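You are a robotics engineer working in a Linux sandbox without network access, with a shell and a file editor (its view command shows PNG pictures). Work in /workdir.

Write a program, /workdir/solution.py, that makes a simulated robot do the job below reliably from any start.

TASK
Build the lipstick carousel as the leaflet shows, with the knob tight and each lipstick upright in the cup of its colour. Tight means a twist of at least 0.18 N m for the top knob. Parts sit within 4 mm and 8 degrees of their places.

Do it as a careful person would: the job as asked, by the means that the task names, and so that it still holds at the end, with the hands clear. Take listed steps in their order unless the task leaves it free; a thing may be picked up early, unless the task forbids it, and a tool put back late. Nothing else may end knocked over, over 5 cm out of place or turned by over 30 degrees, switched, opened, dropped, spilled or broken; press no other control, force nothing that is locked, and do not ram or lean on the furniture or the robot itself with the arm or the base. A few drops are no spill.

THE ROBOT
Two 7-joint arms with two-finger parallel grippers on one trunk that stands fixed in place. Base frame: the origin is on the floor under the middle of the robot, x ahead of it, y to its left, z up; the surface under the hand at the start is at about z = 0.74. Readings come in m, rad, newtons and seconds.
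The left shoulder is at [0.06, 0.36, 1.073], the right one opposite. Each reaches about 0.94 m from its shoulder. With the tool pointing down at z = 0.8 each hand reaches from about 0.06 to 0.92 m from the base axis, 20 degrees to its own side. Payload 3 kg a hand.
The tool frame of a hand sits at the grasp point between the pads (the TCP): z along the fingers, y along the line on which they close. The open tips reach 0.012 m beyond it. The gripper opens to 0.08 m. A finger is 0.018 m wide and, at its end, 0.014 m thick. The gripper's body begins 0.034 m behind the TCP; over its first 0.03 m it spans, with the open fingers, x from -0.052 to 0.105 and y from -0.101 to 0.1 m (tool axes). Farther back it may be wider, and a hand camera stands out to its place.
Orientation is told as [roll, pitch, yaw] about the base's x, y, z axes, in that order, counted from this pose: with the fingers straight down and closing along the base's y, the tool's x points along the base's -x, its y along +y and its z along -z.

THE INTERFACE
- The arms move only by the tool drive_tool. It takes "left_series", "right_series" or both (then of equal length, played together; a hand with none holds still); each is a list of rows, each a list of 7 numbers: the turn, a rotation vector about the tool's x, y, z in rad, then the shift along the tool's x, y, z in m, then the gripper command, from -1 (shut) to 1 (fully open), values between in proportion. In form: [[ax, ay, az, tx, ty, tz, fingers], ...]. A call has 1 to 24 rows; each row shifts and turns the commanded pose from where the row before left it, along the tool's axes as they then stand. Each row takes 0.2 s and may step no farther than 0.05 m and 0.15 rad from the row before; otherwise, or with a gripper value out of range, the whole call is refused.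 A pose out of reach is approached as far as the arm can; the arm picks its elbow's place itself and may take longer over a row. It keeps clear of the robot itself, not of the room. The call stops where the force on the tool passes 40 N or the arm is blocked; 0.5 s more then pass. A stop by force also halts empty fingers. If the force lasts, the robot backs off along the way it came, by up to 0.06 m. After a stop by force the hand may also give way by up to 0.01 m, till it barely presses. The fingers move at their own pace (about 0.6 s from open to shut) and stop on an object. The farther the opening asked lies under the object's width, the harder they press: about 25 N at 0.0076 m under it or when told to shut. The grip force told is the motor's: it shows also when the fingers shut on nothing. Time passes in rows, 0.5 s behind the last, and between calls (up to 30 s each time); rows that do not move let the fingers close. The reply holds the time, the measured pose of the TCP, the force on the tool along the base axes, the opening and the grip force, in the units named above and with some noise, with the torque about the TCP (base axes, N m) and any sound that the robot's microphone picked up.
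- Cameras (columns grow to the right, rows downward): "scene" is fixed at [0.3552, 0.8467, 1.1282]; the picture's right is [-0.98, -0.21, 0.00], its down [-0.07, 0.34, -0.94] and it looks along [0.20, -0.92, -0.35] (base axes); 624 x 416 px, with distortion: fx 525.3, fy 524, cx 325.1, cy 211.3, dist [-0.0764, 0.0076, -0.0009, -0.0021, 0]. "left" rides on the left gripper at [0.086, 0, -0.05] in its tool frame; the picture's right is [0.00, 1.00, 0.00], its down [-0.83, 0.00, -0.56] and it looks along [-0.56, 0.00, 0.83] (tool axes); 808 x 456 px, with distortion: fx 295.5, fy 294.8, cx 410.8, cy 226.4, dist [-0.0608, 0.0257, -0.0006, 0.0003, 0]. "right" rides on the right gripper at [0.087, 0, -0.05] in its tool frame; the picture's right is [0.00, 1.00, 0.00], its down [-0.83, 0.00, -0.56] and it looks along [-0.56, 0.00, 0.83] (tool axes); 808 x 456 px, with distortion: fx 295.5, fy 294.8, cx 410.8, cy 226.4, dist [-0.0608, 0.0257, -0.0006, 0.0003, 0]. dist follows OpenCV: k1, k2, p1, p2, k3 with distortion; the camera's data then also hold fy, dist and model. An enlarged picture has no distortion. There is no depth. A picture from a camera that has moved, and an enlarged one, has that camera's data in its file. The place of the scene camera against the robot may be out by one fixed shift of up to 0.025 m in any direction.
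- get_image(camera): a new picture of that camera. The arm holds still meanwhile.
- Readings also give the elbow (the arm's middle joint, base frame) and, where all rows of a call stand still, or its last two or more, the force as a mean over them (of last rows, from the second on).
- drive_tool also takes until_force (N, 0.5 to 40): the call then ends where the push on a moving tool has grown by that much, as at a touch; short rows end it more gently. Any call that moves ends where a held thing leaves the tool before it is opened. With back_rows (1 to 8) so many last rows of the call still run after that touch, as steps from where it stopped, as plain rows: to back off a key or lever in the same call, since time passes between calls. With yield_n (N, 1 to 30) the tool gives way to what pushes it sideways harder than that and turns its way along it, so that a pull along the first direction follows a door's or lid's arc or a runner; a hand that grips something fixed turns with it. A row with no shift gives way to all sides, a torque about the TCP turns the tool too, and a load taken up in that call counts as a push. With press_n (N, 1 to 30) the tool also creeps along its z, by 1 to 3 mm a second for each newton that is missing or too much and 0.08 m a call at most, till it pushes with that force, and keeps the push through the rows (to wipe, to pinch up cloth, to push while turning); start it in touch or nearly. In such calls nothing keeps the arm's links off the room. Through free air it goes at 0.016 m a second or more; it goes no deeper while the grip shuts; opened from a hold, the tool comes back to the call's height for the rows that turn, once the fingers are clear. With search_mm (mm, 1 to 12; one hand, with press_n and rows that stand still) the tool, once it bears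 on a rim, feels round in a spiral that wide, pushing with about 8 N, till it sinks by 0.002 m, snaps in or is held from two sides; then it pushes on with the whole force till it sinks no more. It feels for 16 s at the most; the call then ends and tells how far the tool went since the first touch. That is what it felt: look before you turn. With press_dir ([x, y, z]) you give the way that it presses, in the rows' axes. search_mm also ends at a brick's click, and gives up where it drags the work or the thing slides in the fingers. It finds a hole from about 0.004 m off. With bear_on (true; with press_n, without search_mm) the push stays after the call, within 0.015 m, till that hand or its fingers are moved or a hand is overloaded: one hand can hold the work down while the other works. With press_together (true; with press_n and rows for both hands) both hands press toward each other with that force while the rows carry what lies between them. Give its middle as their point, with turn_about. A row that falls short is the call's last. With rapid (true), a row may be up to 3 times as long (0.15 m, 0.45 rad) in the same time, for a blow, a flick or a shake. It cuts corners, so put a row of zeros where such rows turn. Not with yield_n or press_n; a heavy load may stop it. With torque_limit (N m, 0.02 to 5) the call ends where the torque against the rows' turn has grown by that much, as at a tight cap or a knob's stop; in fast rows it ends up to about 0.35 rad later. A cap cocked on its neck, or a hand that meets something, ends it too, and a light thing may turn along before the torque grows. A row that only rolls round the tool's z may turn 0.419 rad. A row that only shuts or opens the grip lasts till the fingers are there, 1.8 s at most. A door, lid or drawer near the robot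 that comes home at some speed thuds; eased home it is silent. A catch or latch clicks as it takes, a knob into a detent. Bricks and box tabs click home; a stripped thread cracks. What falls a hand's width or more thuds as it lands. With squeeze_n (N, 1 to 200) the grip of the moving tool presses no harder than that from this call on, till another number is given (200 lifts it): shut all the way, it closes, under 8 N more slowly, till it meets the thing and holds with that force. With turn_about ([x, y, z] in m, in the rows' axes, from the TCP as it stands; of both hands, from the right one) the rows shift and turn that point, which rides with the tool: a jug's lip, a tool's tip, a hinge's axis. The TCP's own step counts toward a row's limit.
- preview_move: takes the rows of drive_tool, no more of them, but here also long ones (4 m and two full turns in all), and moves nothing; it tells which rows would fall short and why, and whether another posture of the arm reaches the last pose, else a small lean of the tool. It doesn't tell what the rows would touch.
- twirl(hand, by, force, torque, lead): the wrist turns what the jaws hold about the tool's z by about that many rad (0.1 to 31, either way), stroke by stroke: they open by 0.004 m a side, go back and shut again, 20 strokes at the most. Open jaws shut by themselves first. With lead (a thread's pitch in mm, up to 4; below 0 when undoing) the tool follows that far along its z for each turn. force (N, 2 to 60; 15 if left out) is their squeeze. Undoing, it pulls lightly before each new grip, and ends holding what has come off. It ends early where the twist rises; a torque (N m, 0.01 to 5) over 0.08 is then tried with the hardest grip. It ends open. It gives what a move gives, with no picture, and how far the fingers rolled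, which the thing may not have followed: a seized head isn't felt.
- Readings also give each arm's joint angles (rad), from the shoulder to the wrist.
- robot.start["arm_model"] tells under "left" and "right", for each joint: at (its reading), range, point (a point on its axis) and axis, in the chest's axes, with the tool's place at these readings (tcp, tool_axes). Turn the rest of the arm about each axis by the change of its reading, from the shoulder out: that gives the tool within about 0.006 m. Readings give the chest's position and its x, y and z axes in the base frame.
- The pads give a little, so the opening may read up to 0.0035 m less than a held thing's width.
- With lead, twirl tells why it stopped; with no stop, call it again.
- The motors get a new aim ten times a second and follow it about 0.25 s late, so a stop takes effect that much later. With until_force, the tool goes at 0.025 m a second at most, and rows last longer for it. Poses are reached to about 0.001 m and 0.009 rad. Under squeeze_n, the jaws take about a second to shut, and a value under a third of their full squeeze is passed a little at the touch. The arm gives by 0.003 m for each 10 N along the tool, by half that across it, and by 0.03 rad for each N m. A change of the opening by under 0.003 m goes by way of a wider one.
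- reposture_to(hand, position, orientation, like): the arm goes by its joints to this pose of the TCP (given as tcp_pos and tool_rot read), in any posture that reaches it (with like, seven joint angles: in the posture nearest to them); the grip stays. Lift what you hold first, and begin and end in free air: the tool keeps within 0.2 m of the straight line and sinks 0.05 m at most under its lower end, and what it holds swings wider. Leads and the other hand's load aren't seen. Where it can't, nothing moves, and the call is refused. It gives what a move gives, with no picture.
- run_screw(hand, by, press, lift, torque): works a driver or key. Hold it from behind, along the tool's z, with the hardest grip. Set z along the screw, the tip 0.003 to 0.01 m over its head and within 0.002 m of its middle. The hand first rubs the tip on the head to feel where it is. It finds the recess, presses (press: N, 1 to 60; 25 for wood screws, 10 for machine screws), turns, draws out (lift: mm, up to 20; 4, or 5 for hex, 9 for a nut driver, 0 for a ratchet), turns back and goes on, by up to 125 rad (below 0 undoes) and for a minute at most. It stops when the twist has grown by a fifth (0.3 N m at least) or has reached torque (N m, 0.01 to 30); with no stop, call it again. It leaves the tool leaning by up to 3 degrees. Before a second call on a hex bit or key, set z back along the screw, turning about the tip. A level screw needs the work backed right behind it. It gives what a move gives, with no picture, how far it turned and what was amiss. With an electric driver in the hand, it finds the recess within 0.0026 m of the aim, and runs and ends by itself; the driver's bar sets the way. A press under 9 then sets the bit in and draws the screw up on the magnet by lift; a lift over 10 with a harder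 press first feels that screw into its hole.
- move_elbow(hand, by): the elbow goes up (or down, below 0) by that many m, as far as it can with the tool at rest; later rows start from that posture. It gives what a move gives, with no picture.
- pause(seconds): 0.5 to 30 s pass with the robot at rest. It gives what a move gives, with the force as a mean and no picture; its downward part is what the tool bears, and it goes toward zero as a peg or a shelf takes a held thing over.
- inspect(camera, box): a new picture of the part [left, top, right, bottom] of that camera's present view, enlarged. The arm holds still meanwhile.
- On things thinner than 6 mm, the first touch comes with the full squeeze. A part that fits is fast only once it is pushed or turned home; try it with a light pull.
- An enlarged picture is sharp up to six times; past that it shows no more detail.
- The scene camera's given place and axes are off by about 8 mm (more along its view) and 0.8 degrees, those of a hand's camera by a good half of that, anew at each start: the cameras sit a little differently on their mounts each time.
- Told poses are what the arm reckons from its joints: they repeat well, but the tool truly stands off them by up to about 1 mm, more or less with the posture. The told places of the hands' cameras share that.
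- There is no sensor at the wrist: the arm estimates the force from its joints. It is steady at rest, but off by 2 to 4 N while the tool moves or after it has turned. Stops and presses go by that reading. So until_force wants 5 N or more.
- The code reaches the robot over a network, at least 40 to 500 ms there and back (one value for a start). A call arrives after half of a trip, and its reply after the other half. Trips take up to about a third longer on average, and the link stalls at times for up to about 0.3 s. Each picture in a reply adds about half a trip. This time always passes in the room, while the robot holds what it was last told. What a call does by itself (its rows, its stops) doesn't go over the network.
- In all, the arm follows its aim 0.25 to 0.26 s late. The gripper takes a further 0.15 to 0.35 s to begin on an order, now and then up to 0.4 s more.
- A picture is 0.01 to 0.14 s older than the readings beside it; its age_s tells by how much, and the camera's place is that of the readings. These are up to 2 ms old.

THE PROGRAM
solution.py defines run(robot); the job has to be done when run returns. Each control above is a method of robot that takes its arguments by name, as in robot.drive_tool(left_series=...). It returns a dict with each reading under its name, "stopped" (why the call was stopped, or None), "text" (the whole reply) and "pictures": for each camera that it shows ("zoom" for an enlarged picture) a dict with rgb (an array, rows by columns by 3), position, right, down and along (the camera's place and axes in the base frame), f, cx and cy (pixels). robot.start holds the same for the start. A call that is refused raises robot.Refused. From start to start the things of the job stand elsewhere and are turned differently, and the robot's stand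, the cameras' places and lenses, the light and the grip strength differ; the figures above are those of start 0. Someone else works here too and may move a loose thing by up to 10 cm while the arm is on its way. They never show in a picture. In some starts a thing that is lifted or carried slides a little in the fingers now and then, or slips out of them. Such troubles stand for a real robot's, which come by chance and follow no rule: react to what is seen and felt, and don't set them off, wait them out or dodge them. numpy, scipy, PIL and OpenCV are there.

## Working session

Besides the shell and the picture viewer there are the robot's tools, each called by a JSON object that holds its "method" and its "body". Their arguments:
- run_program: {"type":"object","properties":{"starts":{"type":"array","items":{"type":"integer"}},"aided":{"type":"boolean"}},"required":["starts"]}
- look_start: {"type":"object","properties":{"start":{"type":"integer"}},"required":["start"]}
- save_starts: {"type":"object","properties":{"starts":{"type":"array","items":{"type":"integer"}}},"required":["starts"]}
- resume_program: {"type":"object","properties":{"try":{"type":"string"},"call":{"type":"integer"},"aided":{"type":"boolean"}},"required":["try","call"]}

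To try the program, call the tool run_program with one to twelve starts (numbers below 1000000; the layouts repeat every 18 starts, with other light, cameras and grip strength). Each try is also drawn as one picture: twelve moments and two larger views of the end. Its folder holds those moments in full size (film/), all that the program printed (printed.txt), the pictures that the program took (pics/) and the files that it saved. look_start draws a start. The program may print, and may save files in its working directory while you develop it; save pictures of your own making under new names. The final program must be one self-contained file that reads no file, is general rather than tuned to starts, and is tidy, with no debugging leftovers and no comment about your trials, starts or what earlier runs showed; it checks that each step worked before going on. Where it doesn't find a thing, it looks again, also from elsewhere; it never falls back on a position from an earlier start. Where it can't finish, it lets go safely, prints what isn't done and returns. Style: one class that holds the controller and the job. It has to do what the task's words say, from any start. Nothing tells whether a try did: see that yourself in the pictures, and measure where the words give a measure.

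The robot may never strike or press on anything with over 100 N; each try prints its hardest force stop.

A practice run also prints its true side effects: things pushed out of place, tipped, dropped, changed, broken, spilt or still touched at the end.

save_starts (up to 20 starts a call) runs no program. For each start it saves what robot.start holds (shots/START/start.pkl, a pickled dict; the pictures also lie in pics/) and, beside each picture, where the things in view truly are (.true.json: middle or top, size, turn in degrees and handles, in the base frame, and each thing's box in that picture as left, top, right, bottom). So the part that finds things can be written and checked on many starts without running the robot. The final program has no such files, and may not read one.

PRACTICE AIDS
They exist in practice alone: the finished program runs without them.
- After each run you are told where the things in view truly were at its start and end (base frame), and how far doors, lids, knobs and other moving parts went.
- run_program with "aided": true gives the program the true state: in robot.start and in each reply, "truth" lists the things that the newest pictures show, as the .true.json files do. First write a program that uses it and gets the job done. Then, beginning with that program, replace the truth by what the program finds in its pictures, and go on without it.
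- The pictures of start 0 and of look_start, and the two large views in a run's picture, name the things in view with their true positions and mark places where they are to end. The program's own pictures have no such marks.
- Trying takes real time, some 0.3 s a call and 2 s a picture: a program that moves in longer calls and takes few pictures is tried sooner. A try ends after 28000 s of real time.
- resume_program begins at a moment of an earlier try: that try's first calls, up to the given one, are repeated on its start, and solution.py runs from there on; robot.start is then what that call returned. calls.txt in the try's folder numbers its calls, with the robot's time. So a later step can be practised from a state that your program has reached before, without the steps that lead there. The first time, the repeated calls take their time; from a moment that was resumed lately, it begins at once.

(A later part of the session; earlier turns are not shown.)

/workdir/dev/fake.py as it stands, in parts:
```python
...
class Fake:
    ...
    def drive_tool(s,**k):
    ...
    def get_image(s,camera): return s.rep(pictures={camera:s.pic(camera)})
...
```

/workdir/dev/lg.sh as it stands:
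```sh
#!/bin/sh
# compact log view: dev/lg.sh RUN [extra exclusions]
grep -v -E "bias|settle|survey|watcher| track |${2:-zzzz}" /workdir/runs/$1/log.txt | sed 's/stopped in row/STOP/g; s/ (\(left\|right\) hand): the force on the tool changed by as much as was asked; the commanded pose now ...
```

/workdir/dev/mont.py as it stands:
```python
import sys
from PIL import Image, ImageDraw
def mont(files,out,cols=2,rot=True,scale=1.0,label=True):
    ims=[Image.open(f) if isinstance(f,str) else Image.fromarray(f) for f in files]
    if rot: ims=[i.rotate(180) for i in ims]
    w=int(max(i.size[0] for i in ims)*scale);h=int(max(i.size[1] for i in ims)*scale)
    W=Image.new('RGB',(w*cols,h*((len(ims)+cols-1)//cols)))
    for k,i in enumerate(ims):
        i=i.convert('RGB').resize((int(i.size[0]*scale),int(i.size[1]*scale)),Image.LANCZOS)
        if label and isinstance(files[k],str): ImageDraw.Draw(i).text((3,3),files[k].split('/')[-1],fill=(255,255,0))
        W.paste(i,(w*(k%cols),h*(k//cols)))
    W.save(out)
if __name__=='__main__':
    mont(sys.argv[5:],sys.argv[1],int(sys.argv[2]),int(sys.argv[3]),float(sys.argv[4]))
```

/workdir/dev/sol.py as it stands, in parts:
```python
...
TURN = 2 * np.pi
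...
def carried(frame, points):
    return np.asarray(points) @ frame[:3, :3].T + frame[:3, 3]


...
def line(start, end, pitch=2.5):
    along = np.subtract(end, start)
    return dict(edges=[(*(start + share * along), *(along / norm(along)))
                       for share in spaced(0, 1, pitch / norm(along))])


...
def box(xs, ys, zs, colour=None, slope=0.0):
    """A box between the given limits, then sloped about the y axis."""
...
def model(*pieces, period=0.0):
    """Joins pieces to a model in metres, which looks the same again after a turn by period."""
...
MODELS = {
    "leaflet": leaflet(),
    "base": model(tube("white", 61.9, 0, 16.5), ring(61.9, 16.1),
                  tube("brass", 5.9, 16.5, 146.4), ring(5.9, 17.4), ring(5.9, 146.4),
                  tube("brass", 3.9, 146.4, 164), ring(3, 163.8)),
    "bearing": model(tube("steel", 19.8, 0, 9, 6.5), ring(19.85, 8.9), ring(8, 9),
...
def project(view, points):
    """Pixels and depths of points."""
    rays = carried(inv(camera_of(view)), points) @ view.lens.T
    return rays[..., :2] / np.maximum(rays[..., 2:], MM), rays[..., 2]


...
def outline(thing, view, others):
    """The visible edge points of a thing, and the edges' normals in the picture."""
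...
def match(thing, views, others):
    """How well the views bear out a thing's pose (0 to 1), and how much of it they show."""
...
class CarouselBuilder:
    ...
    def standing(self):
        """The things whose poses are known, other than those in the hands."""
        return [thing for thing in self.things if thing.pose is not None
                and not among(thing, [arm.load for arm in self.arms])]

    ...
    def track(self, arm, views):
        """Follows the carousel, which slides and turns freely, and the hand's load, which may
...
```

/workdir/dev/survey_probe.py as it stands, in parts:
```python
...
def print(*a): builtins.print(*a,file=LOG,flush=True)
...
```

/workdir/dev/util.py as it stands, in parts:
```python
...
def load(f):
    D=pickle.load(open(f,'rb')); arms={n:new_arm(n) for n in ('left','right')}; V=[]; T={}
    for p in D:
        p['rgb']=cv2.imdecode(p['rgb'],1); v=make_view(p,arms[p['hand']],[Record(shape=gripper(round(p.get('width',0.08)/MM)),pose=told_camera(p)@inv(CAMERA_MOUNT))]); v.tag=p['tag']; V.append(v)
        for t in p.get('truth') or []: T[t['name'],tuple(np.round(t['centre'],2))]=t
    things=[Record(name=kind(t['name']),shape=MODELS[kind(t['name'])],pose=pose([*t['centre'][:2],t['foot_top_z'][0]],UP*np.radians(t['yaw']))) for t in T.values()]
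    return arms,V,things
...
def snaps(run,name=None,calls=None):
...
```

```bash
cd /workdir && sh dev/lg.sh 028_start263 "corner" | awk '$1>=125' | cut -c1-200 | head -90
```

```text
125 pick divider [0.5812 -0.2722 0.7448] 90.8 0.91/0.50/1.00
127 pick divider [0.5811 -0.2724 0.7448] 90.9 0.90/0.50/0.93 0.68/0.50/0.87
129 lower [-0.2 0.1 -0.4] None (-0.6 0.6 0.7)
130 held [-16. -0.1 37.9] 0.0033 33.8 (-0.3 0.8 0.7)
134 in hand [0.2 0.2 0. ] [-1.9 6.8 12.3]
134 load divider [0.5712 0.0508 0.8317] 47.3 0.67/0.50/0.30 0.63/0.84/0.61
134 error [0.4440 0.8363 1.0205] [ 1.4 -8. -6.2]
136 lower [0.3 0.3 0.7] None (0.1 -1.1 0.7)
137 swing -1.618 0.239
141 seat [-0.6 -0.1 -0.1] [-4.8 -3.4 -9.1]
141 seat divider [0.5675 0.1174 0.7708] -41.8 0.76/0.50/0.57 0.69/0.37/0.53
141 == divider 305.3 right 0.6 0.018 (0.4831 -0.6802) [ 0. 0. 91.] 
144 pick divider [0.6190 -0.2715 0.7450] 90.7 0.89/0.50/1.00
146 pick divider [0.6189 -0.2716 0.7450] 90.8 0.88/0.50/0.93 0.66/0.50/0.88
148 lower [ 0.6 0.3 -0.2] None (1.3 1.6 -1)
149 held [-19.7 0.6 35.2] 0.0033 34.5 (1.4 1 -0.6)
153 in hand [ 2.6 -1.1 1. ] [-1.7 4. 51.3]
153 load divider [0.5721 0.0472 0.8322] 46.0 0.37/0.50/0.33 0.59/0.82/0.57
153 error [-2.7 2.2 1.4] [ 7.1 -2.1 -47.4]
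156 T 335.3 STOP 5 force
156 lower [-0.4 -0.6 38.8] STOP 5 force (-1.7 -1.8 0.5)
159 in hand [ 0.8 -1.2 0.6] [-0.8 4.5 3.9]
159 load divider [0.5713 0.0515 0.8302] 48.5 0.37/0.50/0.38 0.59/0.88/0.57
159 error [ 0.1 -0.7 -0.4] [-1.9 -6.5 -1.6]
162 T 343.1 STOP 5 force
162 lower [ 0.6 0.4 39.8] STOP 5 force (-0.3 0.2 0.5)
165 in hand [ 1.5 -1.6 0. ] [ 1.7 6.6 10.1]
165 load divider [0.5713 0.0494 0.8303] 47.9 0.31/0.50/0.41 0.59/0.88/0.57
165 error [-1.3 0.3 -0.3] [ -3.6 -7.1 -11.4]
168 T 350.9 STOP 6 force
168 lower [ 0.9 0.8 39. ] STOP 6 force (-1.2 1.3 -0.5)
171 in hand [-0.4 -1.6 0.1] [ 1.4 -0.1 -2.1]
171 load divider [0.5711 0.0505 0.8302] 48.7 0.41/0.50/0.40 0.59/0.86/0.57
171 error [-0.6 -0. -0.2] [ 4.1 -11. 2.3]
173 T 357.1 STOP 5 force
173 lower [ 0.3 0.3 39.2] STOP 5 force (-0.1 -0.4 1.2)
176 in hand [ 1.2 -1.9 0.6] [ -2.7 -10. 18.5]
176 load divider [0.5714 0.0495 0.8298] 47.6 0.29/0.50/0.41 0.54/0.88/0.57
176 error [-1.4 0.4 -1. ] [ -0.1 1. -16.2]
178 T 363.4 STOP 6 force
178 lower [ 0.5 0.8 38.8] STOP 6 force (0.3 -0.3 0.7)
181 in hand [ 0.4 -2. -0.2] [ 3.2 18.7 -1.6]
181 load divider [0.5706 0.0494 0.8302] 48.2 0.36/0.50/0.39 0.57/0.89/0.57
181 error [-1. -0.1 0. ] [ -3.3 -24.6 -4.5]
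186 T 374.1 STOP 5 force
186 lower [ 0.7 1.1 38.7] STOP 5 force (0.5 0.2 2.2)
189 in hand [ 0. -2. -0.2] [ 1.7 -3.9 0.6]
189 load divider [0.5710 0.0504 0.8302] 48.6 0.31/0.50/0.39 0.61/0.84/0.56
189 error [-1.3 -0.3 -0.2] [2.1 2.3 0.7]
191 T 380.3 STOP 5 force
191 lower [ 0.6 0.3 39.3] STOP 5 force (-0.8 -0.3 1.4)
192 SETBACK the divider does not go into its place ((0.0799 [0.6032 0.4658 1.0291]) (0.0033 [0.5613 0.0399 0.8664])) 382.1
195 T 391.1 STOP 8 force
195 lower [ 0.1 0.3 13.2] STOP 8 force (0.9 0 0.7)
203 carousel moved [-0.1 -0.1 -0.5]
203 seat [-0.1 0.5 -1.9] [-19.4 4.3 8.3]
203 seat divider [0.5718 0.0510 0.7681] 49.3 -0.16/0.08/0.43 0.06/0.07/0.53 0.04/0.50/0.53
210 found divider [0.6155 -0.2627 0.7461] 91.1 lean 90 0.58/0.85/0.68 0.41/0.72/0.68 0.55/0.89/0.68
210 == divider 422.8 right 7.9 0.076 (0.7065 0.9252) [50. 0. 1.1] (ASIDE [0.7350 -0.3750 0.7400] 1.49e-08)
213 pick divider [0.6158 -0.2611 0.7458] 91.5 lean 90 0.69/0.90/0.70
215 pick divider [0.6156 -0.2607 0.7458] 91.3 lean 90 0.73/0.91/0.70 0.56/0.94/0.55
217 lower [0.3530 0.1876 0.7282] None (1.1 1.1 2.3)
218 held [10.2 -0.3 35. ] 0.0614 34.1 (0.9 0.2 1.3)
223 lower [-0.1 -0.2 2.7] None (-0.6 0.2 5.1)
231 found divider [0.7269 -0.3849 0.7424] 141.5 lean 90 0.87/0.94/0.80 0.85/0.94/0.68 0.84/0.93/0.78
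231 SETBACK there is no way to grip the divider ((0.0799 [0.6030 0.4649 1.0313]) (0.0799 [0.6734 -0.4507 0.9784])) 469.6
237 carousel moved [-0.1 0.1 -0. ]
237 SETBACK there is no way to grip the divider ((0.0799 [0.5043 0.0359 1.0044]) (0.0799 [0.6733 -0.4507 0.9784])) 480.4
243 carousel moved [ 0. 0.1 -0.2]
243 SETBACK there is no way to grip the divider ((0.0799 [0.5043 0.0355 1.0048]) (0.0799 [0.6734 -0.4507 0.9784])) 493.6
249 carousel moved [0.1 0.1 0.2]
249 SETBACK there is no way to grip the divider ((0.0799 [0.5047 0.0355 1.0041]) (0.0799 [0.6734 -0.4507 0.9784])) 506.6
255 carousel moved [ 0. 0.1 -0. ]
255 SETBACK there is no way to grip the divider ((0.0799 [0.5043 0.0359 1.0042]) (0.0799 [0.6733 -0.4508 0.9784])) 519.6
261 carousel moved [ 0.1 0. -0.1]
261 SETBACK there is no way to grip the divider ((0.0799 [0.5037 0.0350 1.0046]) (0.0799 [0.6734 -0.4506 0.9784])) 532.8
```

```bash
cd /workdir && sh dev/lg.sh 028_start267 "corner" | grep -E "==|swing|unwind|SETB|found" | cut -c1-200 | head -50; echo; for r in 024_start69 025_start213; do sh dev/lg.sh $r | grep -E "== div|swing"; done
```

```text
26 == bearing 49.4 left 4.4 0.0536 (0.2942 -0.6845) [ 0. 0. -55.] 
45 == large turntable 117.6 left 3.5 0.044 (0.2885 0.7597) [ 0. 0. -97.4] 
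64 == divider 160 right 2.9 0.012 (0.2475 2.448) [ 6. 0. -89.7] 
85 == divider 207.2 right 3.1 0.018 (0.3212 -0.8812) [ 0. 0. 89.9] 
105 == divider 247 right 2.1 0.018 (0.2851 -0.8952) [ 0. 0. 90.1] 
127 == divider 292.3 right 4.3 0.018 (0.245 1.805) [ 28. 0. -90.3] (ASIDE [0.5450 -0.5250 0.7400] 0)
147 found divider [0.5463 -0.5245 0.7400] 52.5 0.71/0.94/0.81 0.76/0.94/0.79 0.77/0.50/0.82
147 == divider 339.1 right 0.1 0.018 (0.4287 -0.494) [ 0. 0. 52.5] (ASIDE [0.5450 -0.5250 0.7400] 0)
166 found divider [0.5436 -0.5253 0.7404] 52.7 0.76/0.94/0.81 0.77/0.94/0.79 0.73/0.50/0.82
166 == divider 379.1 right 0.1 0.018 (0.4265 -0.5006) [ 0. 0. 52.7] (ASIDE [0.5450 -0.5250 0.7400] 0)
185 found divider [0.5449 -0.5255 0.7403] 52.5 0.74/0.94/0.81 0.74/0.94/0.79 0.70/0.50/0.82
185 == divider 418.9 right 0.1 0.018 (0.4277 -0.4969) [ 0. 0. 52.5] (ASIDE [0.5450 -0.5250 0.7400] 0)
204 found divider [0.5458 -0.5249 0.7398] 52.7 0.74/0.94/0.81 0.74/0.94/0.79 0.73/0.50/0.82
204 == divider 459.6 right 0.1 0.018 (0.4285 -0.4994) [ 0. 0. 52.7] (ASIDE [0.5450 -0.5250 0.7400] 0)
222 unwind right False [0.4385 -0.4925 0.9789] (2.135 0.389 -2.454 2.651 0.332 0.824 -0.29) 497.8
224 unwind [0.4491 -0.4994 1.1192] (0.099 -0.485 -0.391 2.396 -0.19 1.201 -0.18) 505.7
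226 found divider [0.5444 -0.5241 0.7403] 53.1 0.77/0.94/0.81 0.76/0.94/0.79 0.69/0.50/0.82
226 == divider 508.2 right 0.1 0.018 (0.427 -0.5055) [ 0. 0. 53.1] (ASIDE [0.5450 -0.5250 0.7400] 0)
245 found divider [0.5449 -0.5250 0.7400] 52.8 0.75/0.94/0.81 0.76/0.94/0.79 0.74/0.50/0.82
245 SETBACK there is no way to put the divider in its place ((0.08 [0.3992 0.2825 1.0306]) (0.0796 [0.4537 -0.5886 0.9793])) 548.4
253 == divider 565.8 right 0.1 0.018 (0.4277 -0.5022) [ 0. 0. 52.8] (ASIDE [0.5450 -0.5250 0.7400] 0)
272 found divider [0.5445 -0.5256 0.7402] 52.6 0.74/0.93/0.81 0.77/0.94/0.79 0.74/0.50/0.82
272 == divider 608.6 right 0.1 0.018 (0.4274 -0.5002) [ 0. 0. 52.6] (ASIDE [0.5450 -0.5250 0.7400] 0)
290 unwind right False [0.4384 -0.4923 0.9787] (2.155 0.384 -2.475 2.653 0.328 0.819 -0.284) 647.5
292 unwind [0.4491 -0.4994 1.1199] (0.103 -0.48 -0.393 2.388 -0.188 1.211 -0.183) 654.9
294 found divider [0.5449 -0.5256 0.7401] 52.9 0.77/0.94/0.81 0.76/0.94/0.79 0.73/0.50/0.82
294 == divider 657.4 right 0.1 0.018 (0.428 -0.5052) [ 0. 0. 52.9] (ASIDE [0.5450 -0.5250 0.7400] 0)
313 found divider [0.5451 -0.5250 0.7400] 52.6 0.74/0.94/0.81 0.75/0.94/0.79 0.72/0.50/0.82
313 == divider 697.2 right 0.1 0.018 (0.4278 -0.4985) [ 0. 0. 52.6] (ASIDE [0.5450 -0.5250 0.7400] 0)
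333 found divider [0.5453 -0.5250 0.7405] 52.9 0.75/0.94/0.81 0.77/0.94/0.79 0.72/0.50/0.82
333 == divider 739.4 right 0.1 0.018 (0.428 -0.5028) [ 0. 0. 52.9] (ASIDE [0.5450 -0.5250 0.7400] 0)
351 unwind right False [0.4399 -0.4929 0.9789] (2.152 0.374 -2.475 2.644 0.316 0.824 -0.295) 778.6
353 unwind [0.4492 -0.4994 1.1194] (0.101 -0.482 -0.391 2.393 -0.188 1.204 -0.182) 785.6
355 found divider [0.5451 -0.5247 0.7400] 52.9 0.77/0.94/0.81 0.74/0.94/0.79 0.76/0.50/0.82
355 == divider 788.2 right 0.1 0.018 (0.4279 -0.5033) [ 0. 0. 52.9] (ASIDE [0.5450 -0.5250 0.7400] 0)
374 found divider [0.5447 -0.5253 0.7402] 52.7 0.70/0.94/0.81 0.76/0.94/0.79 0.76/0.50/0.82
374 SETBACK there is no way to put the divider in its place ((0.08 [0.3992 0.2825 1.0305]) (0.0798 [0.4529 -0.5881 0.9787])) 828.4
382 == divider 845.3 right 0.1 0.018 (0.4276 -0.5012) [ 0. 0. 52.7] (ASIDE [0.5450 -0.5250 0.7400] 0)
400 unwind right False [0.4379 -0.4922 0.9795] (2.119 0.398 -2.438 2.651 0.346 0.827 -0.291) 887.1
402 unwind [0.4490 -0.5000 1.1195] (0.106 -0.483 -0.396 2.393 -0.19 1.204 -0.18) 894.6
404 found divider [0.5444 -0.5252 0.7395] 52.4 0.78/0.94/0.81 0.76/0.94/0.79 0.73/0.50/0.82
404 == divider 897.1 right 0.1 0.018 (0.4273 -0.4961) [ 0. 0. 52.4] (ASIDE [0.5450 -0.5250 0.7400] 0)
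423 found divider [0.5437 -0.5243 0.7401] 52.7 0.74/0.94/0.81 0.77/0.94/0.79 0.72/0.50/0.82
423 == divider 937.7 right 0.1 0.018 (0.4264 -0.4999) [ 0. 0. 52.7] (ASIDE [0.5450 -0.5250 0.7400] 0)
444 found divider [0.5447 -0.5248 0.7402] 52.6 0.75/0.94/0.81 0.77/0.94/0.79 0.73/0.50/0.82
444 == divider 981.7 right 0.1 0.018 (0.4274 -0.4986) [ 0. 0. 52.6] (ASIDE [0.5450 -0.5250 0.7400] 0)
464 found divider [0.5455 -0.5257 0.7401] 52.2 0.72/0.95/0.81 0.74/0.94/0.79 0.74/0.50/0.82
464 == divider 1024 right 0.1 0.018 (0.4283 -0.4922) [ 0. 0. 52.2] (ASIDE [0.5450 -0.5250 0.7400] 0)
482 unwind right False [0.4392 -0.4934 0.9791] (2.117 0.389 -2.438 2.648 0.337 0.826 -0.298) 1062
484 unwind [0.4491 -0.4998 1.1197] (0.105 -0.483 -0.394 2.393 -0.19 1.204 -0.18) 1070

66 == divider 143.7 left 3.5 0.018 (0.692 -0.4031) [ 0. 0. -90.5] 
143 == divider 292.1 left 3.5 0.012 (0.6863 -0.4051) [ 0. 0. -90.2] 
167 == divider 339.4 right 2.5 0.018 (0.2834 2.351) [ 0. 0. -90.] 
188 == divider 379.7 right 2.1 0.018 (0.3219 -0.8848) [ 0. 0. 89.7] 
208 == divider 413.3 left 6.6 0.018 (0.7065 -0.3731) [ 0. 0. -89.7] 
66 == divider 148.6 right 2.5 0.018 (0.321 2.361) [ 0. 0. -90.1] 
89 == divider 193.9 left 3.4 0.018 (0.69 -0.4062) [ 0. 0. -90.2] 
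108 swing 1.568 inf
108 swing -1.573 0.114
112 == divider 244 right 2.5 0.018 (0.2845 2.36) [ 0. 0. -90.] 
130 swing 1.496 0.2304
134 == divider 290.9 left 6.3 0.018 (0.7045 -0.37) [ 0. 0. -89.7] 
```

```bash
cd /workdir && sh dev/lg.sh 028_start253 "corner" | awk '/== large/{f=1} /== divider/{f=0} f' | cut -c1-170; echo; sh dev/lg.sh 028_start260 | grep -B8 -A5 -i "40 N\|passed\|blocked" | cut -c1-220 | head -30; grep unwind runs/028*/log.txt | grep -v start267 | sed 's/  */ /g' | cut -c10-160
```

```text
79 == large turntable 173.4 left 3.4 0.044 (0.4163 -0.5477) [ 0. 0. -10.2] 
81 pick large turntable [0.5561 0.3898 0.7453] -0.3 0.83/0.98/0.81
83 pick large turntable [0.5562 0.3897 0.7454] -0.3 0.83/0.98/0.81 0.77/0.97/0.71
85 lower [-0.3 -0.1 -0.5] None (1.4 0.3 1.5)
86 held [-0.3 -0.1 40.5] 0.0302 41.1 (0.5 -0.9 -0.1)
90 in hand [-0. 0.3 -0.1] [-2.3 0.1 3.6]
90 load large turntable [0.4956 0.1279 0.9235] -45.0 0.72/0.89/0.64 0.70/0.78/0.48
90 error [1.2 1. 1.6] [-1.1 6.5 -0.1]
95 T 203.2 STOP 10 force
95 lower [-0.1 -0.3 53.2] STOP 10 force (0.8 0.6 0.6)
98 in hand [0. 0.3 0. ] [-0.2 -1.2 1.2]
98 load large turntable [0.4952 0.1300 0.9220] -45.2 0.72/0.92/0.64 0.72/0.83/0.50
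98 error [0.5 0.8 0.4] [ 3.2 -4.3 -4.3]
100 T 209.5 STOP 10 force
100 lower [-0.1 -0.6 53.9] STOP 10 force (2.5 -1.6 -1.8)
103 in hand [-0.1 0.2 -0. ] [ 0.6 -0.2 2.3]
103 load large turntable [0.4959 0.1312 0.9213] -45.4 0.72/0.92/0.64 0.72/0.82/0.47
103 error [ 0.1 -0.3 -0. ] [ 1.6 -6.1 -6.6]
106 T 217.6 STOP 10 force
106 lower [ 0.2 -1. 53.1] STOP 10 force (-0.9 -2.5 -3.2)
109 in hand [ 0.2 0.3 -0.1] [-0.4 0.6 1. ]
109 load large turntable [0.4961 0.1317 0.9210] -45.4 0.71/0.89/0.64 0.73/0.84/0.48
109 error [-0.2 -0.4 -0.3] [ 1.9 -4.6 -7.6]
113 T 226.5 STOP 10 force
113 lower [ 0. -0.6 54.5] STOP 10 force (-1.5 -3 0.2)
116 in hand [-0.1 0.3 -0.1] [-1.5 -0.6 2.4]
116 load large turntable [0.4955 0.1310 0.9210] -45.1 0.71/0.90/0.64 0.70/0.83/0.48
116 error [ 0.2 0.2 -0.2] [-2.6 -4.1 -1. ]
118 T 231.9 STOP 5 force
118 lower [-0.2 -1.2 69.5] STOP 5 force (-1 -0.8 -0.7)
121 in hand [0. 0.3 0.3] [ 0.9 -0.2 0.3]
121 load large turntable [0.4955 0.1324 0.9210] -45.2 0.72/0.94/0.64 0.71/0.83/0.48
121 error [-0.7 -0.5 -0.3] [-1.4 -5.9 -3.4]
124 T 239.2 STOP 10 force
124 lower [ 0.2 -0.9 54. ] STOP 10 force (1.3 -3.2 -1.3)
127 in hand [-0.3 0.3 -0.1] [-1. -1.1 0.7]
127 load large turntable [0.4966 0.1323 0.9208] -45.2 0.71/0.91/0.64 0.74/0.84/0.49
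127 error [-0.3 -0.9 -0.5] [ 4.6 1.3 -4.1]
132 T 248.5 STOP 5 force
132 lower [-0.2 -0.9 68.7] STOP 5 force (-0.4 1 -2.5)
133 SETBACK the large turntable does not go into its place ((0.0302 [0.4956 0.1325 0.9624]) (0.0799 [0.4929 -0.2503 1.0303])) 250.1
136 T 258.5 STOP 11 force
136 lower [ 0.3 -0. 3. ] STOP 11 force (-0.1 1.4 -0.3)
144 carousel moved [-0.9 -3.6 1.1]
144 seat [ 0.5 -0.3 5.6] [0. 0.3 5.4]
144 seat large turntable [0.4952 0.1271 0.7715] -44.7 0.05/0.37/0.79 0.02/0.42/0.80 0.06/0.38/0.80
150 found large turntable [0.5562 0.3897 0.7451] -0.7 0.72/0.97/0.83 0.72/0.97/0.86 0.70/0.94/0.83
150 == large turntable 279.3 left 3.9 0.044 (0.4166 0.3333) [ 0. 0. -60.7] 
152 pick large turntable [0.5567 0.3896 0.7455] -0.6 0.84/0.97/0.76
154 pick large turntable [0.5566 0.3896 0.7453] -0.6 0.84/0.97/0.76 0.76/0.96/0.64
156 lower [-0.1 -0.4 0.7] None (-0.6 -0.1 -0.4)
157 held [ 0.1 0.4 41.7] 0.0307 39.9 (-0.5 -0.2 -2.3)
161 in hand [ 0.1 0.2 -0.3] [0. 2.5 0.3]
161 load large turntable [0.4942 0.1274 0.9225] -45.0 0.80/0.91/0.58 0.70/0.81/0.47
161 error [2.6 0.9 0.7] [-0.1 -0.2 -0.6]
166 T 311.8 STOP 10 force
166 lower [ 0.6 0. 54.7] STOP 10 force (0.4 -1 -1.6)
169 in hand [-0.5 0.1 0.1] [ 2.4 -17.4 4.8]
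169 load large turntable [0.4956 0.1301 0.9219] -45.3 0.80/0.93/0.57 0.71/0.74/0.49
169 error [-0.2 -0.1 0.3] [-2.5 17.2 -5.4]
172 lower [-0.7 -2.4 0.3] None (1.2 -4.3 -1.2)
176 seat [-0.2 -0.2 0.4] [1.2 1.3 4.3]
176 seat large turntable [0.4954 0.1280 0.7668] -44.8 0.80/0.97/0.75 0.75/0.91/0.80

26 corner sleeve 5.872
26 corner washer 2.677
26 corner brown lipstick 2.401
26 corner bearing 3.867
26 == bearing 40.1 right 4.8 0.0536 (0.3717 -0.5856) [ 0. 0. 120.] 
29 pick bearing [0.3899 -0.0676 0.7397] 0.88/0.62/0.70
32 pick bearing [0.3899 -0.0677 0.7401] 0.88/0.63/0.69 0.78/0.69/0.45
34 lower [ 0.1 -0.6 0.8] None (-1.2 0.2 -0.7)
35 T 87.4 STOP 1 (right hand): the force on the tool passed its limit at 40 N (the readings are from after the stop); the commanded pose is now the measured one
35 held [-0.3 -0. 14.4] 0.0391 38.6 (-1 -0.1 -0.2)
39 in hand [0.4 1.8 2.4] [ 3.4 -3.1 -0. ]
39 load bearing [0.5855 -0.0795 0.9199] 0.70/0.74/0.58 0.73/0.44/0.51
39 error [ 0.5 0. -2.5] [ 1. 5.4 -0.5]
44 lower [-0.5 -0.1 0.6] None (-1.6 -1.3 0.9)
start254/log.txt:461 unwind right False [0.5039 0.0972 0.9936] (-1.703 -0.457 2.41 1.78 0.36 1.059 0.499) 966.5
start254/log.txt:463 unwind [0.4497 -0.5014 1.1210] (0.265 -0.518 -0.531 2.386 -0.269 1.225 -0.112) 975.1
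```

```bash
cd /workdir && cat dev/v1.py dev/pv.py; python dev/v1.py 028_start263 134 153 176 2>&1 | sed 's/  */ /g' | cut -c1-170; python - <<'E'
import re,glob,collections
C=collections.defaultdict(list)
for f in sorted(glob.glob('/workdir/runs/02[4-8]*/log.txt')):
    if '267' in f and '028' in f: continue
    for blk in re.split(r'\n\d+ == ',open(f).read())[1:]:
        name=re.match(r'[a-z ]+',blk).group().strip().split()[-1] if 'lipstick' in blk[:20] else re.match(r'[a-z ]+',blk).group().strip()
        if ' error ' not in blk: continue
        b=blk[blk.index(' error '):].split('SETBACK')[0]
        n=len(re.findall(r'\d+ +lower ',b))
        C[name].append((n,f.split('/')[3]))
for k,v in C.items(): print(k,sorted(collections.Counter(n for n,_ in v).items()),[r[9:]+':%d'%n for n,r in v if n>1])
E
```

```text
"python v1.py RUN CALL [CALL..] : replays track at these calls and draws the views"
from util import *
ims=[]
for n,nm,job,(arm,views,carrier) in snaps(sys.argv[1],'track',list(map(int,sys.argv[2:]))):
    try: job.track(arm,views)
    except RuntimeError as e: print('FAIL',e)
    for v in views: ims.append(draw(v,job.decks()+[arm.load]*(arm.load is not None),job.standing()))
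mont(ims,'my/a.png',2,False,0.9)
"python pv.py RUN:CALL ... : montage of the pictures of these calls"
from util import *
ims=[]
for a in sys.argv[1:]:
    run,c=a.split(':')
    pics=[p for p in sorted(glob.glob(f'runs/{run}/pics/*.png'),key=lambda p:int(p.split('/')[-1].split('_')[0])) if '/000_' not in p]
    calls=[int(l.split()[0]) for l in open(f'runs/{run}/calls.txt') if l.split()[-1] in('inspect','get_image')]
    f=pics[calls.index(int(c))]; print(f)
    ims.append(np.clip(cv2.imread(f)[...,::-1]*1.3,0,255).astype(np.uint8))
mont(ims,'my/a.png',2,False,0.9)
134 track base [0.6026 0.0862 0.7409] 0.00/0.50/0.00 0.59/0.71/0.27
134 track large turntable [0.6022 0.0861 0.7668] 137.7 0.78/0.93/0.52 0.85/0.94/0.59
134 watcher [-0.757 -0.204 -0.714]
134 in hand [0.172 0.168 0.037] [-1.887 6.82 12.349]
134 load divider [0.5712 0.0508 0.8317] 47.3 0.67/0.50/0.30 0.63/0.84/0.61
153 track base [0.6030 0.0864 0.7409] 0.00/0.50/0.00 0.61/0.72/0.27
153 track large turntable [0.6028 0.0864 0.7668] 48.7 0.77/0.91/0.42 0.85/0.95/0.55
153 watcher [-0.494 -0.115 -0.733]
153 in hand [ 2.623 -1.135 0.965] [-1.652 4.049 51.29 ]
153 load divider [0.5721 0.0472 0.8322] 46.0 0.37/0.50/0.33 0.59/0.82/0.57
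176 track base [0.6028 0.0862 0.7409] 0.00/0.50/0.00 0.61/0.75/0.27
176 track large turntable [0.6028 0.0862 0.7667] 48.5 0.77/0.87/0.41 0.85/0.95/0.54
176 watcher [-0.776 -0.36 -0.637]
176 in hand [ 1.187 -1.854 0.586] [ -2.735 -10.023 18.522]
176 load divider [0.5714 0.0495 0.8298] 47.6 0.29/0.50/0.41 0.54/0.88/0.57
bearing [(0, 1), (1, 81), (2, 2)] ['221:2', '253:2']
large turntable [(1, 38), (2, 3), (3, 2), (7, 1)] ['64:2', '199:3', '200:2', '225:3', '253:7', '253:2']
divider [(1, 165), (2, 1), (3, 1), (6, 1), (7, 1)] ['69:6', '225:3', '225:2', '263:7']
sleeve [(1, 41)] []
small turntable [(1, 40), (2, 1)] ['265:2']
washer [(1, 38), (2, 2), (5, 1)] ['69:2', '211:2', '260:5']
knob [(1, 41)] []
lipstick [(1, 240)] []
```

View /workdir/my/a.png

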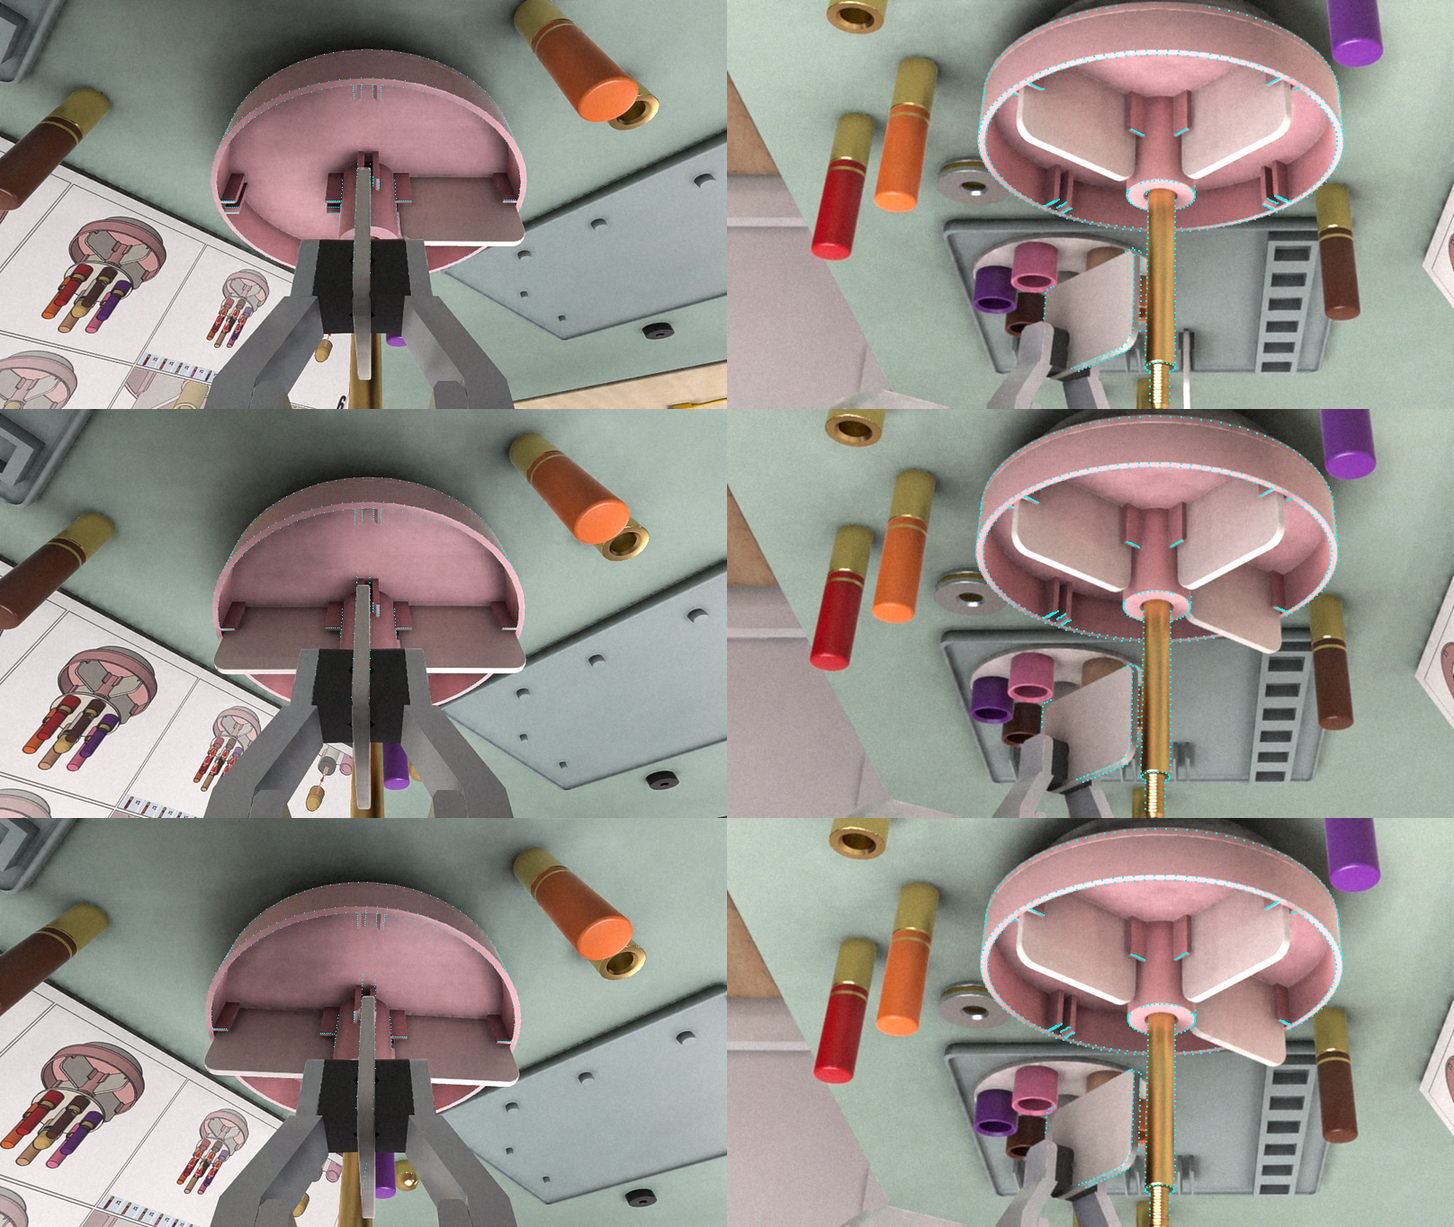

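```bash
cd /workdir && cat > dev/v2.py <<'E'
"python v2.py RUN:CALL.. : replays track and draws the load enlarged"
from util import *
ims=[]
for a in sys.argv[1:]:
  run,c=a.split(':')
  for n,nm,job,(arm,views,carrier) in snaps(run,'track',[int(c)]):
    try: job.track(arm,views)
    except RuntimeError as e: print('FAIL',e)
    for v in views:
        im=cv2.resize(np.clip(v.rgb*1.2,0,255).astype(np.uint8),None,fx=2,fy=2,interpolation=cv2.INTER_CUBIC)
        for u in (project(v,outline(arm.load,v,job.standing())[0])[0]+.5)*2-.5: cv2.circle(im,tuple(np.round(u).astype(int).tolist()),1,(0,255,255),-1)
        u=(project(v,carried(arm.load.pose,arm.load.shape.middle))[0]+.5)*2
        ims.append(cv2.getRectSubPix(im,(300,560),(float(round(u[0]))+.5,float(round(u[1]))+.5)))
mont(ims,'my/a.png',6,False,1)
E
python dev/v2.py 028_start263:134 028_start263:153 028_start263:176 | grep -E "hand|load" | sed 's/  */ /g'; sh dev/lg.sh 024_start69 | grep -E "in hand|load div|lower|== div|SETB" | awk '$1>66 && $1<140' | cut -c1-130; sh dev/lg.sh 026_start225 | awk '/== divider/{f=1} /== sleeve/{f=0} f' | grep -E "in hand|load div|lower|== div|SETB" | cut -c1-130;  sh dev/lg.sh 028_start260 | awk '/== washer/{f=1} /== knob/{f=0} f' | grep -v " T " | cut -c1-130
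```

```text
134 in hand [0.172 0.168 0.037] [-1.887 6.82 12.349]
134 load divider [0.5712 0.0508 0.8317] 47.3 0.67/0.50/0.30 0.63/0.84/0.61
153 in hand [ 2.623 -1.135 0.965] [-1.652 4.049 51.29 ]
153 load divider [0.5721 0.0472 0.8322] 46.0 0.37/0.50/0.33 0.59/0.82/0.57
176 in hand [ 1.187 -1.854 0.586] [ -2.735 -10.023 18.522]
176 load divider [0.5714 0.0495 0.8298] 47.6 0.29/0.50/0.41 0.54/0.88/0.57
74 lower [-0.3 0.3 0.2] None (-1.6 0.1 -0.9)
81 in hand [-6. 0.1 1. ] [-1.4 2.5 -1.2]
81 load divider [0.3764 0.5208 1.0191] -179.8 0.75/0.50/0.18 0.00/0.50/0.00 err [ 5.3 -1. -0.9] tilt 1 yaw 0.2
86 in hand [-1.2 0.2 -0.8] [0.6 8.3 5. ]
86 load divider [0.2596 -0.0651 0.8289] 133.2 0.75/0.50/0.17 0.44/0.85/0.53 err [ 4.7 -6.3 -0.1] tilt 0 yaw 0.2
90 lower [ 0.5 0.2 18.2] STOP 11 force (-0.2 0 2.5)
93 in hand [0.4 0.2 0. ] [ 0.5 -0.8 2.6]
93 load divider [0.2595 -0.0658 0.8305] 134.0 0.75/0.50/0.18 0.45/0.76/0.53 err [ 4.5 -5.8 -0.5] tilt 1 yaw -0.0
95 lower [ 0.5 -0.6 18.3] STOP 12 force (0.2 0.6 1.3)
98 in hand [-1.9 0.2 0. ] [-2.3 -4.4 0.2]
98 load divider [0.2601 -0.0667 0.8303] 134.0 0.76/0.50/0.18 0.39/0.83/0.54 err [ 6. -6.7 0.3] tilt 1 yaw -0.0
100 lower [ 0.2 -0.2 18.3] STOP 12 force (0.3 0.3 2)
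103 in hand [ 2. 0.3 -0.3] [ 1.2 -0.1 -4.8]
103 load divider [0.2586 -0.0641 0.8302] 134.6 0.69/0.50/0.18 0.45/0.66/0.53 err [ 4.7 -5.2 0.2] tilt 0 yaw -0.4
108 lower [-0.4 0.4 18.3] STOP 11 force (0.6 -0.2 1.1)
111 in hand [0.1 0.1 0. ] [1.3 4.6 3.2]
111 load divider [0.2598 -0.0657 0.8303] 133.8 0.76/0.50/0.17 0.45/0.69/0.52 err [ 3.9 -5.8 0.3] tilt 0 yaw -0.2
113 lower [-0. -0.1 18.5] STOP 12 force (0.7 1.1 1.1)
116 in hand [-0.4 0.3 -0.1] [ 0.3 -0.3 -2. ]
116 load divider [0.2596 -0.0666 0.8300] 134.3 0.75/0.50/0.18 0.43/0.85/0.53 err [ 4.6 -5.6 0. ] tilt 1 yaw 0.3
118 lower [ 0.9 -0.1 18.5] STOP 13 force (0.6 -0.6 2.4)
119 SETBACK the divider does not go into its place ((0.0036 [0.2406 -0.0470 0.8661]) (0.08 [0.3997 -0.4795 1.0302])) 239.8
123 lower [ 0.3 -0.1 3.1] None (-0.6 2.8 5.1)
78 == divider 161.3 right 2.2 0.012 (0.5318 2.355) [ 6. 0. -89.6] 
86 lower [-0.3 -0.4 0.6] None (1.4 0.4 -1.7)
92 in hand [0.2 0.1 0.4] [5.9 4.1 5.2]
92 load divider [0.5323 -0.0566 0.8306] -135.2 0.44/0.50/0.32 0.60/0.91/0.61
96 lower [ 0.3 0.3 -0.1] None (1.8 -1.1 2.8)
101 == divider 205.4 right 1.8 0.018 (0.4614 -0.9176) [ 0. 0. 90.4] 
108 lower [-0.9 -0.4 0.3] None (3.9 -0.8 -1.8)
113 in hand [ 1. -0.2 -0.2] [-0.4 12.9 22.4]
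113 load divider [0.5363 -0.0570 0.8299] 47.6 0.36/0.50/0.36 0.60/0.80/0.58
117 lower [0.5648 0.0148 1.0864] None (0.1 -2 2.6)
122 == divider 245 right 0.6 0.018 (0.573 -0.8934) [ 0. 0. 90.3] 
129 lower [-0.3 0.3 0.1] None (1 0.6 -1.1)
134 in hand [ 1.1 -0.1 0.3] [-2.6 11.6 17. ]
134 load divider [0.5357 -0.0578 0.8300] 47.9 0.34/0.50/0.32 0.62/0.85/0.58
139 lower [ 0.4 -0.4 38.6] STOP 5 force (-1.7 -0.5 -0.3)
142 in hand [-0.2 -0.2 0.5] [-2.1 1.5 7.6]
142 load divider [0.5359 -0.0562 0.8304] 48.0 0.37/0.50/0.33 0.63/0.90/0.58
145 lower [-0.3 -0.4 37.9] STOP 5 force (0.7 0.4 -0.2)
148 in hand [ 0.1 -0.4 -0.2] [ 3.8 2.2 -1. ]
148 load divider [0.5364 -0.0559 0.8301] 49.0 0.45/0.50/0.33 0.65/0.86/0.58
150 lower [ 1. -0.1 0. ] None (0 2.1 0.7)
155 == divider 298.8 right 0.6 0.018 (0.4986 -0.9092) [ 0. 0. 90.4] 
162 lower [-0.7 -0.1 0.1] None (-1.1 1.2 -1.2)
167 in hand [ 1.5 -0.5 0. ] [ 7.6 16.1 18.3]
167 load divider [0.5378 -0.0585 0.8315] 48.0 0.30/0.50/0.38 0.62/0.83/0.58
171 lower [-0.7 0. 19.1] STOP 11 force (1.6 -2.4 -1.6)
174 in hand [-1.1 0.1 0.4] [ -0.9 -6.5 -13.1]
174 load divider [0.5383 -0.0552 0.8303] 49.9 0.39/0.50/0.30 0.67/0.87/0.60
177 lower [ 0.6 -0.1 -0.4] None (-0.6 1.2 0.6)
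209 == washer 407.9 left 0.6 0.0436 (0.4743 0.1202) [ 0. 0. -85.] 
212 pick washer [0.5201 0.0605 0.7407] 0.81/0.78/0.81
214 pick washer [0.5201 0.0605 0.7407] 0.81/0.76/0.81 0.79/0.73/0.81
216 lower [-0.1 -0.1 0.4] None (-0.8 0 0.2)
217 held [-0.4 -0.3 13.9] 0.0283 37.7 (-1.3 -0.7 -0.2)
221 in hand [ 0.8 0.2 -0.2] [-2.6 3.7 0. ]
221 load washer [0.5843 -0.0802 0.9236] 0.54/0.91/0.59 0.65/0.83/0.51
221 error [-1.2 2. 0.5] [0.3 2.7 1.4]
223 lower [ 0.2 -0.4 15.5] STOP 5 force (-0.1 0 -0.1)
226 in hand [ 0.3 0.1 -0.3] [ 5.3 16.4 0. ]
226 load washer [0.5861 -0.0795 0.9232] 0.55/0.90/0.59 0.66/0.86/0.51
226 error [-0.6 -0.1 0.1] [ -3. -13.6 1.4]
229 lower [-0.2 -0.4 16.5] STOP 5 force (0.8 0.2 1.1)
232 in hand [-0. 0.2 0.5] [2.4 3.6 0. ]
232 load washer [0.5860 -0.0806 0.9226] 0.55/0.93/0.59 0.65/0.77/0.51
232 error [ 0.2 0.4 -0.3] [-6.3 -6.2 5.4]
234 lower [ 0.2 0.4 16.1] STOP 5 force (0.3 0.3 -0.2)
237 in hand [-0.1 0.1 -0. ] [ 0.2 -1.7 -0. ]
237 load washer [0.5863 -0.0808 0.9227] 0.56/0.89/0.59 0.67/0.83/0.51
237 error [ 0.3 0.9 -0.1] [-0.6 5.5 3.4]
240 lower [-0.5 -0.5 16.1] STOP 4 force (-1.1 0.5 0.2)
243 in hand [-0.1 0.2 -0.1] [-0.2 -2.4 0. ]
243 load washer [0.5866 -0.0796 0.9229] 0.55/0.93/0.59 0.68/0.75/0.51
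243 error [-0.6 -0.5 0. ] [-0.4 7.9 3.4]
248 lower [0.2 0. 0.1] None (0.6 -0.7 2.4)
252 seat [0.2 0.4 0.1] [ 0.3 -0.7 0. ]
252 seat washer [0.5861 -0.0796 0.8876] 0.73/0.84/0.70 0.76/0.78/0.61
```

View /workdir/my/a.png

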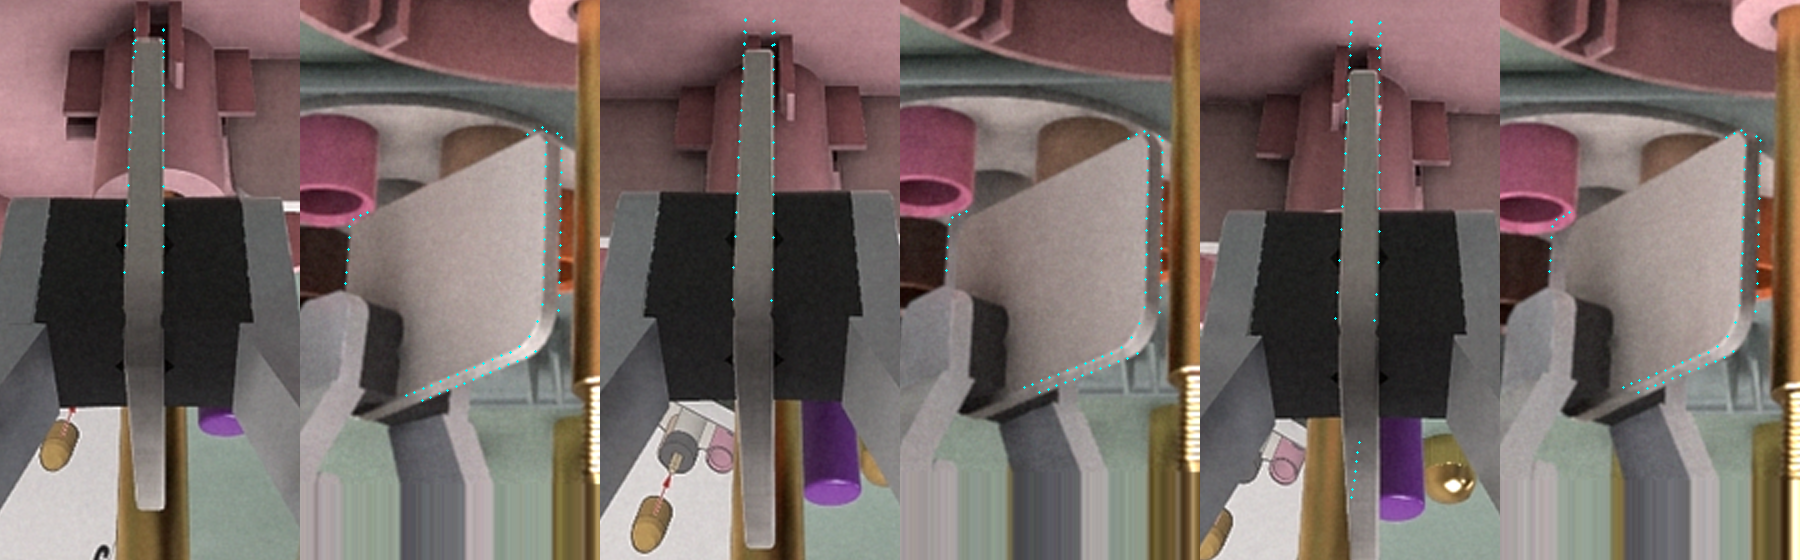

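```bash
cd /workdir && cat > solution.py <<'E'
import numpy as np
def run(robot):
    r=robot.start
    h=max(('left','right'),key=lambda h:r[h+'_grip_force'])
    def show(r): print(r['t'],h,r[h+'_tcp_pos'],r[h+'_tool_rot'],r[h+'_force'],r[h+'_grip_width'],r.get('stopped'),[l for l in r['text'].split('\n') if not l.startswith(('left_','right_','chest','t:'))], list(r.get('pictures') or []))
    show(r)
    r=robot.drive_tool(**{h+'_series':[[0,0,0,0,0,0,-1]]*3},press_n=8,search_mm=4); show(r)
    robot.get_image(camera='left'); robot.get_image(camera='right')
E
cat > dev/w1.py <<'E'
"in-hand fits of dividers with model variants"
from util import *
import io
def variant(k):
    half = [(24, 0), (30.9, 0), (30.9, 34), (30.3, 37.1), (28.6, 39.7), (26, 41.4), (23, 42),(0, 42)]
    edges = [line((side * x, y, z), (side * next_x, y, next_z)) for side in (-1, 1) for y in (-2, 2) for (x, z), (next_x, next_z) in pairwise(half)]
    if k: edges+=[line((x,-1.5,0.3),(x,1.5,0.3),0.25) for x in (-30.6,30.6)]
    vars(MODELS['divider']).update(vars(model(box((-31, 31), (-2, 2), (0, 42), "white"), *edges, period=TURN / 2)))
def one(run):
    out=[]; txt=open(f'runs/{run}/log.txt').read().split('\n')
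    calls=[]; fresh=False
    for l in txt:
        if ' held ' in l: fresh=True
        if 'load divider' in l and fresh: calls.append(int(l.split()[0])); fresh=False
    for k in (0,1):
        variant(k)
        for n,nm,job,(arm,views,_) in snaps(run,'track',calls or [-1]):
            L=[]; sol.LOG=lambda *a:L.append(a); sol.SHOW=sol.SNAP=lambda *a:None
            try: job.track(arm,views)
            except RuntimeError as e: print(run,n,k,e)
            h=[a for a in L if a[0]=='  in hand']
            if h: out.append((run,n,k,np.r_[h[0][1],h[0][2],[match(arm.load,[v],job.standing()).edge for v in views]]))
    return out
from multiprocessing import Pool
R=sum(Pool(2).map(one,sorted(f.split('/')[1] for f in glob.glob('runs/02[568]*/snaps.pkl')),1),[])
pickle.dump(R,open('my/w1.pkl','wb'))
np.set_printoptions(precision=2)
for k in (0,1):
    X=np.array([r[3] for r in R if r[2]==k]); print(k,len(X)); print(np.percentile(X,[0,3,16,50,84,97,100],axis=0))
for r in R:
    if abs(r[3][0])>1.2 or abs(r[3][5])>25 or r[0][-3:] in('263','225'): print(*r)
E
(time python dev/w1.py) > my/w1.log 2>&1 &
```

```text
(no output)
```

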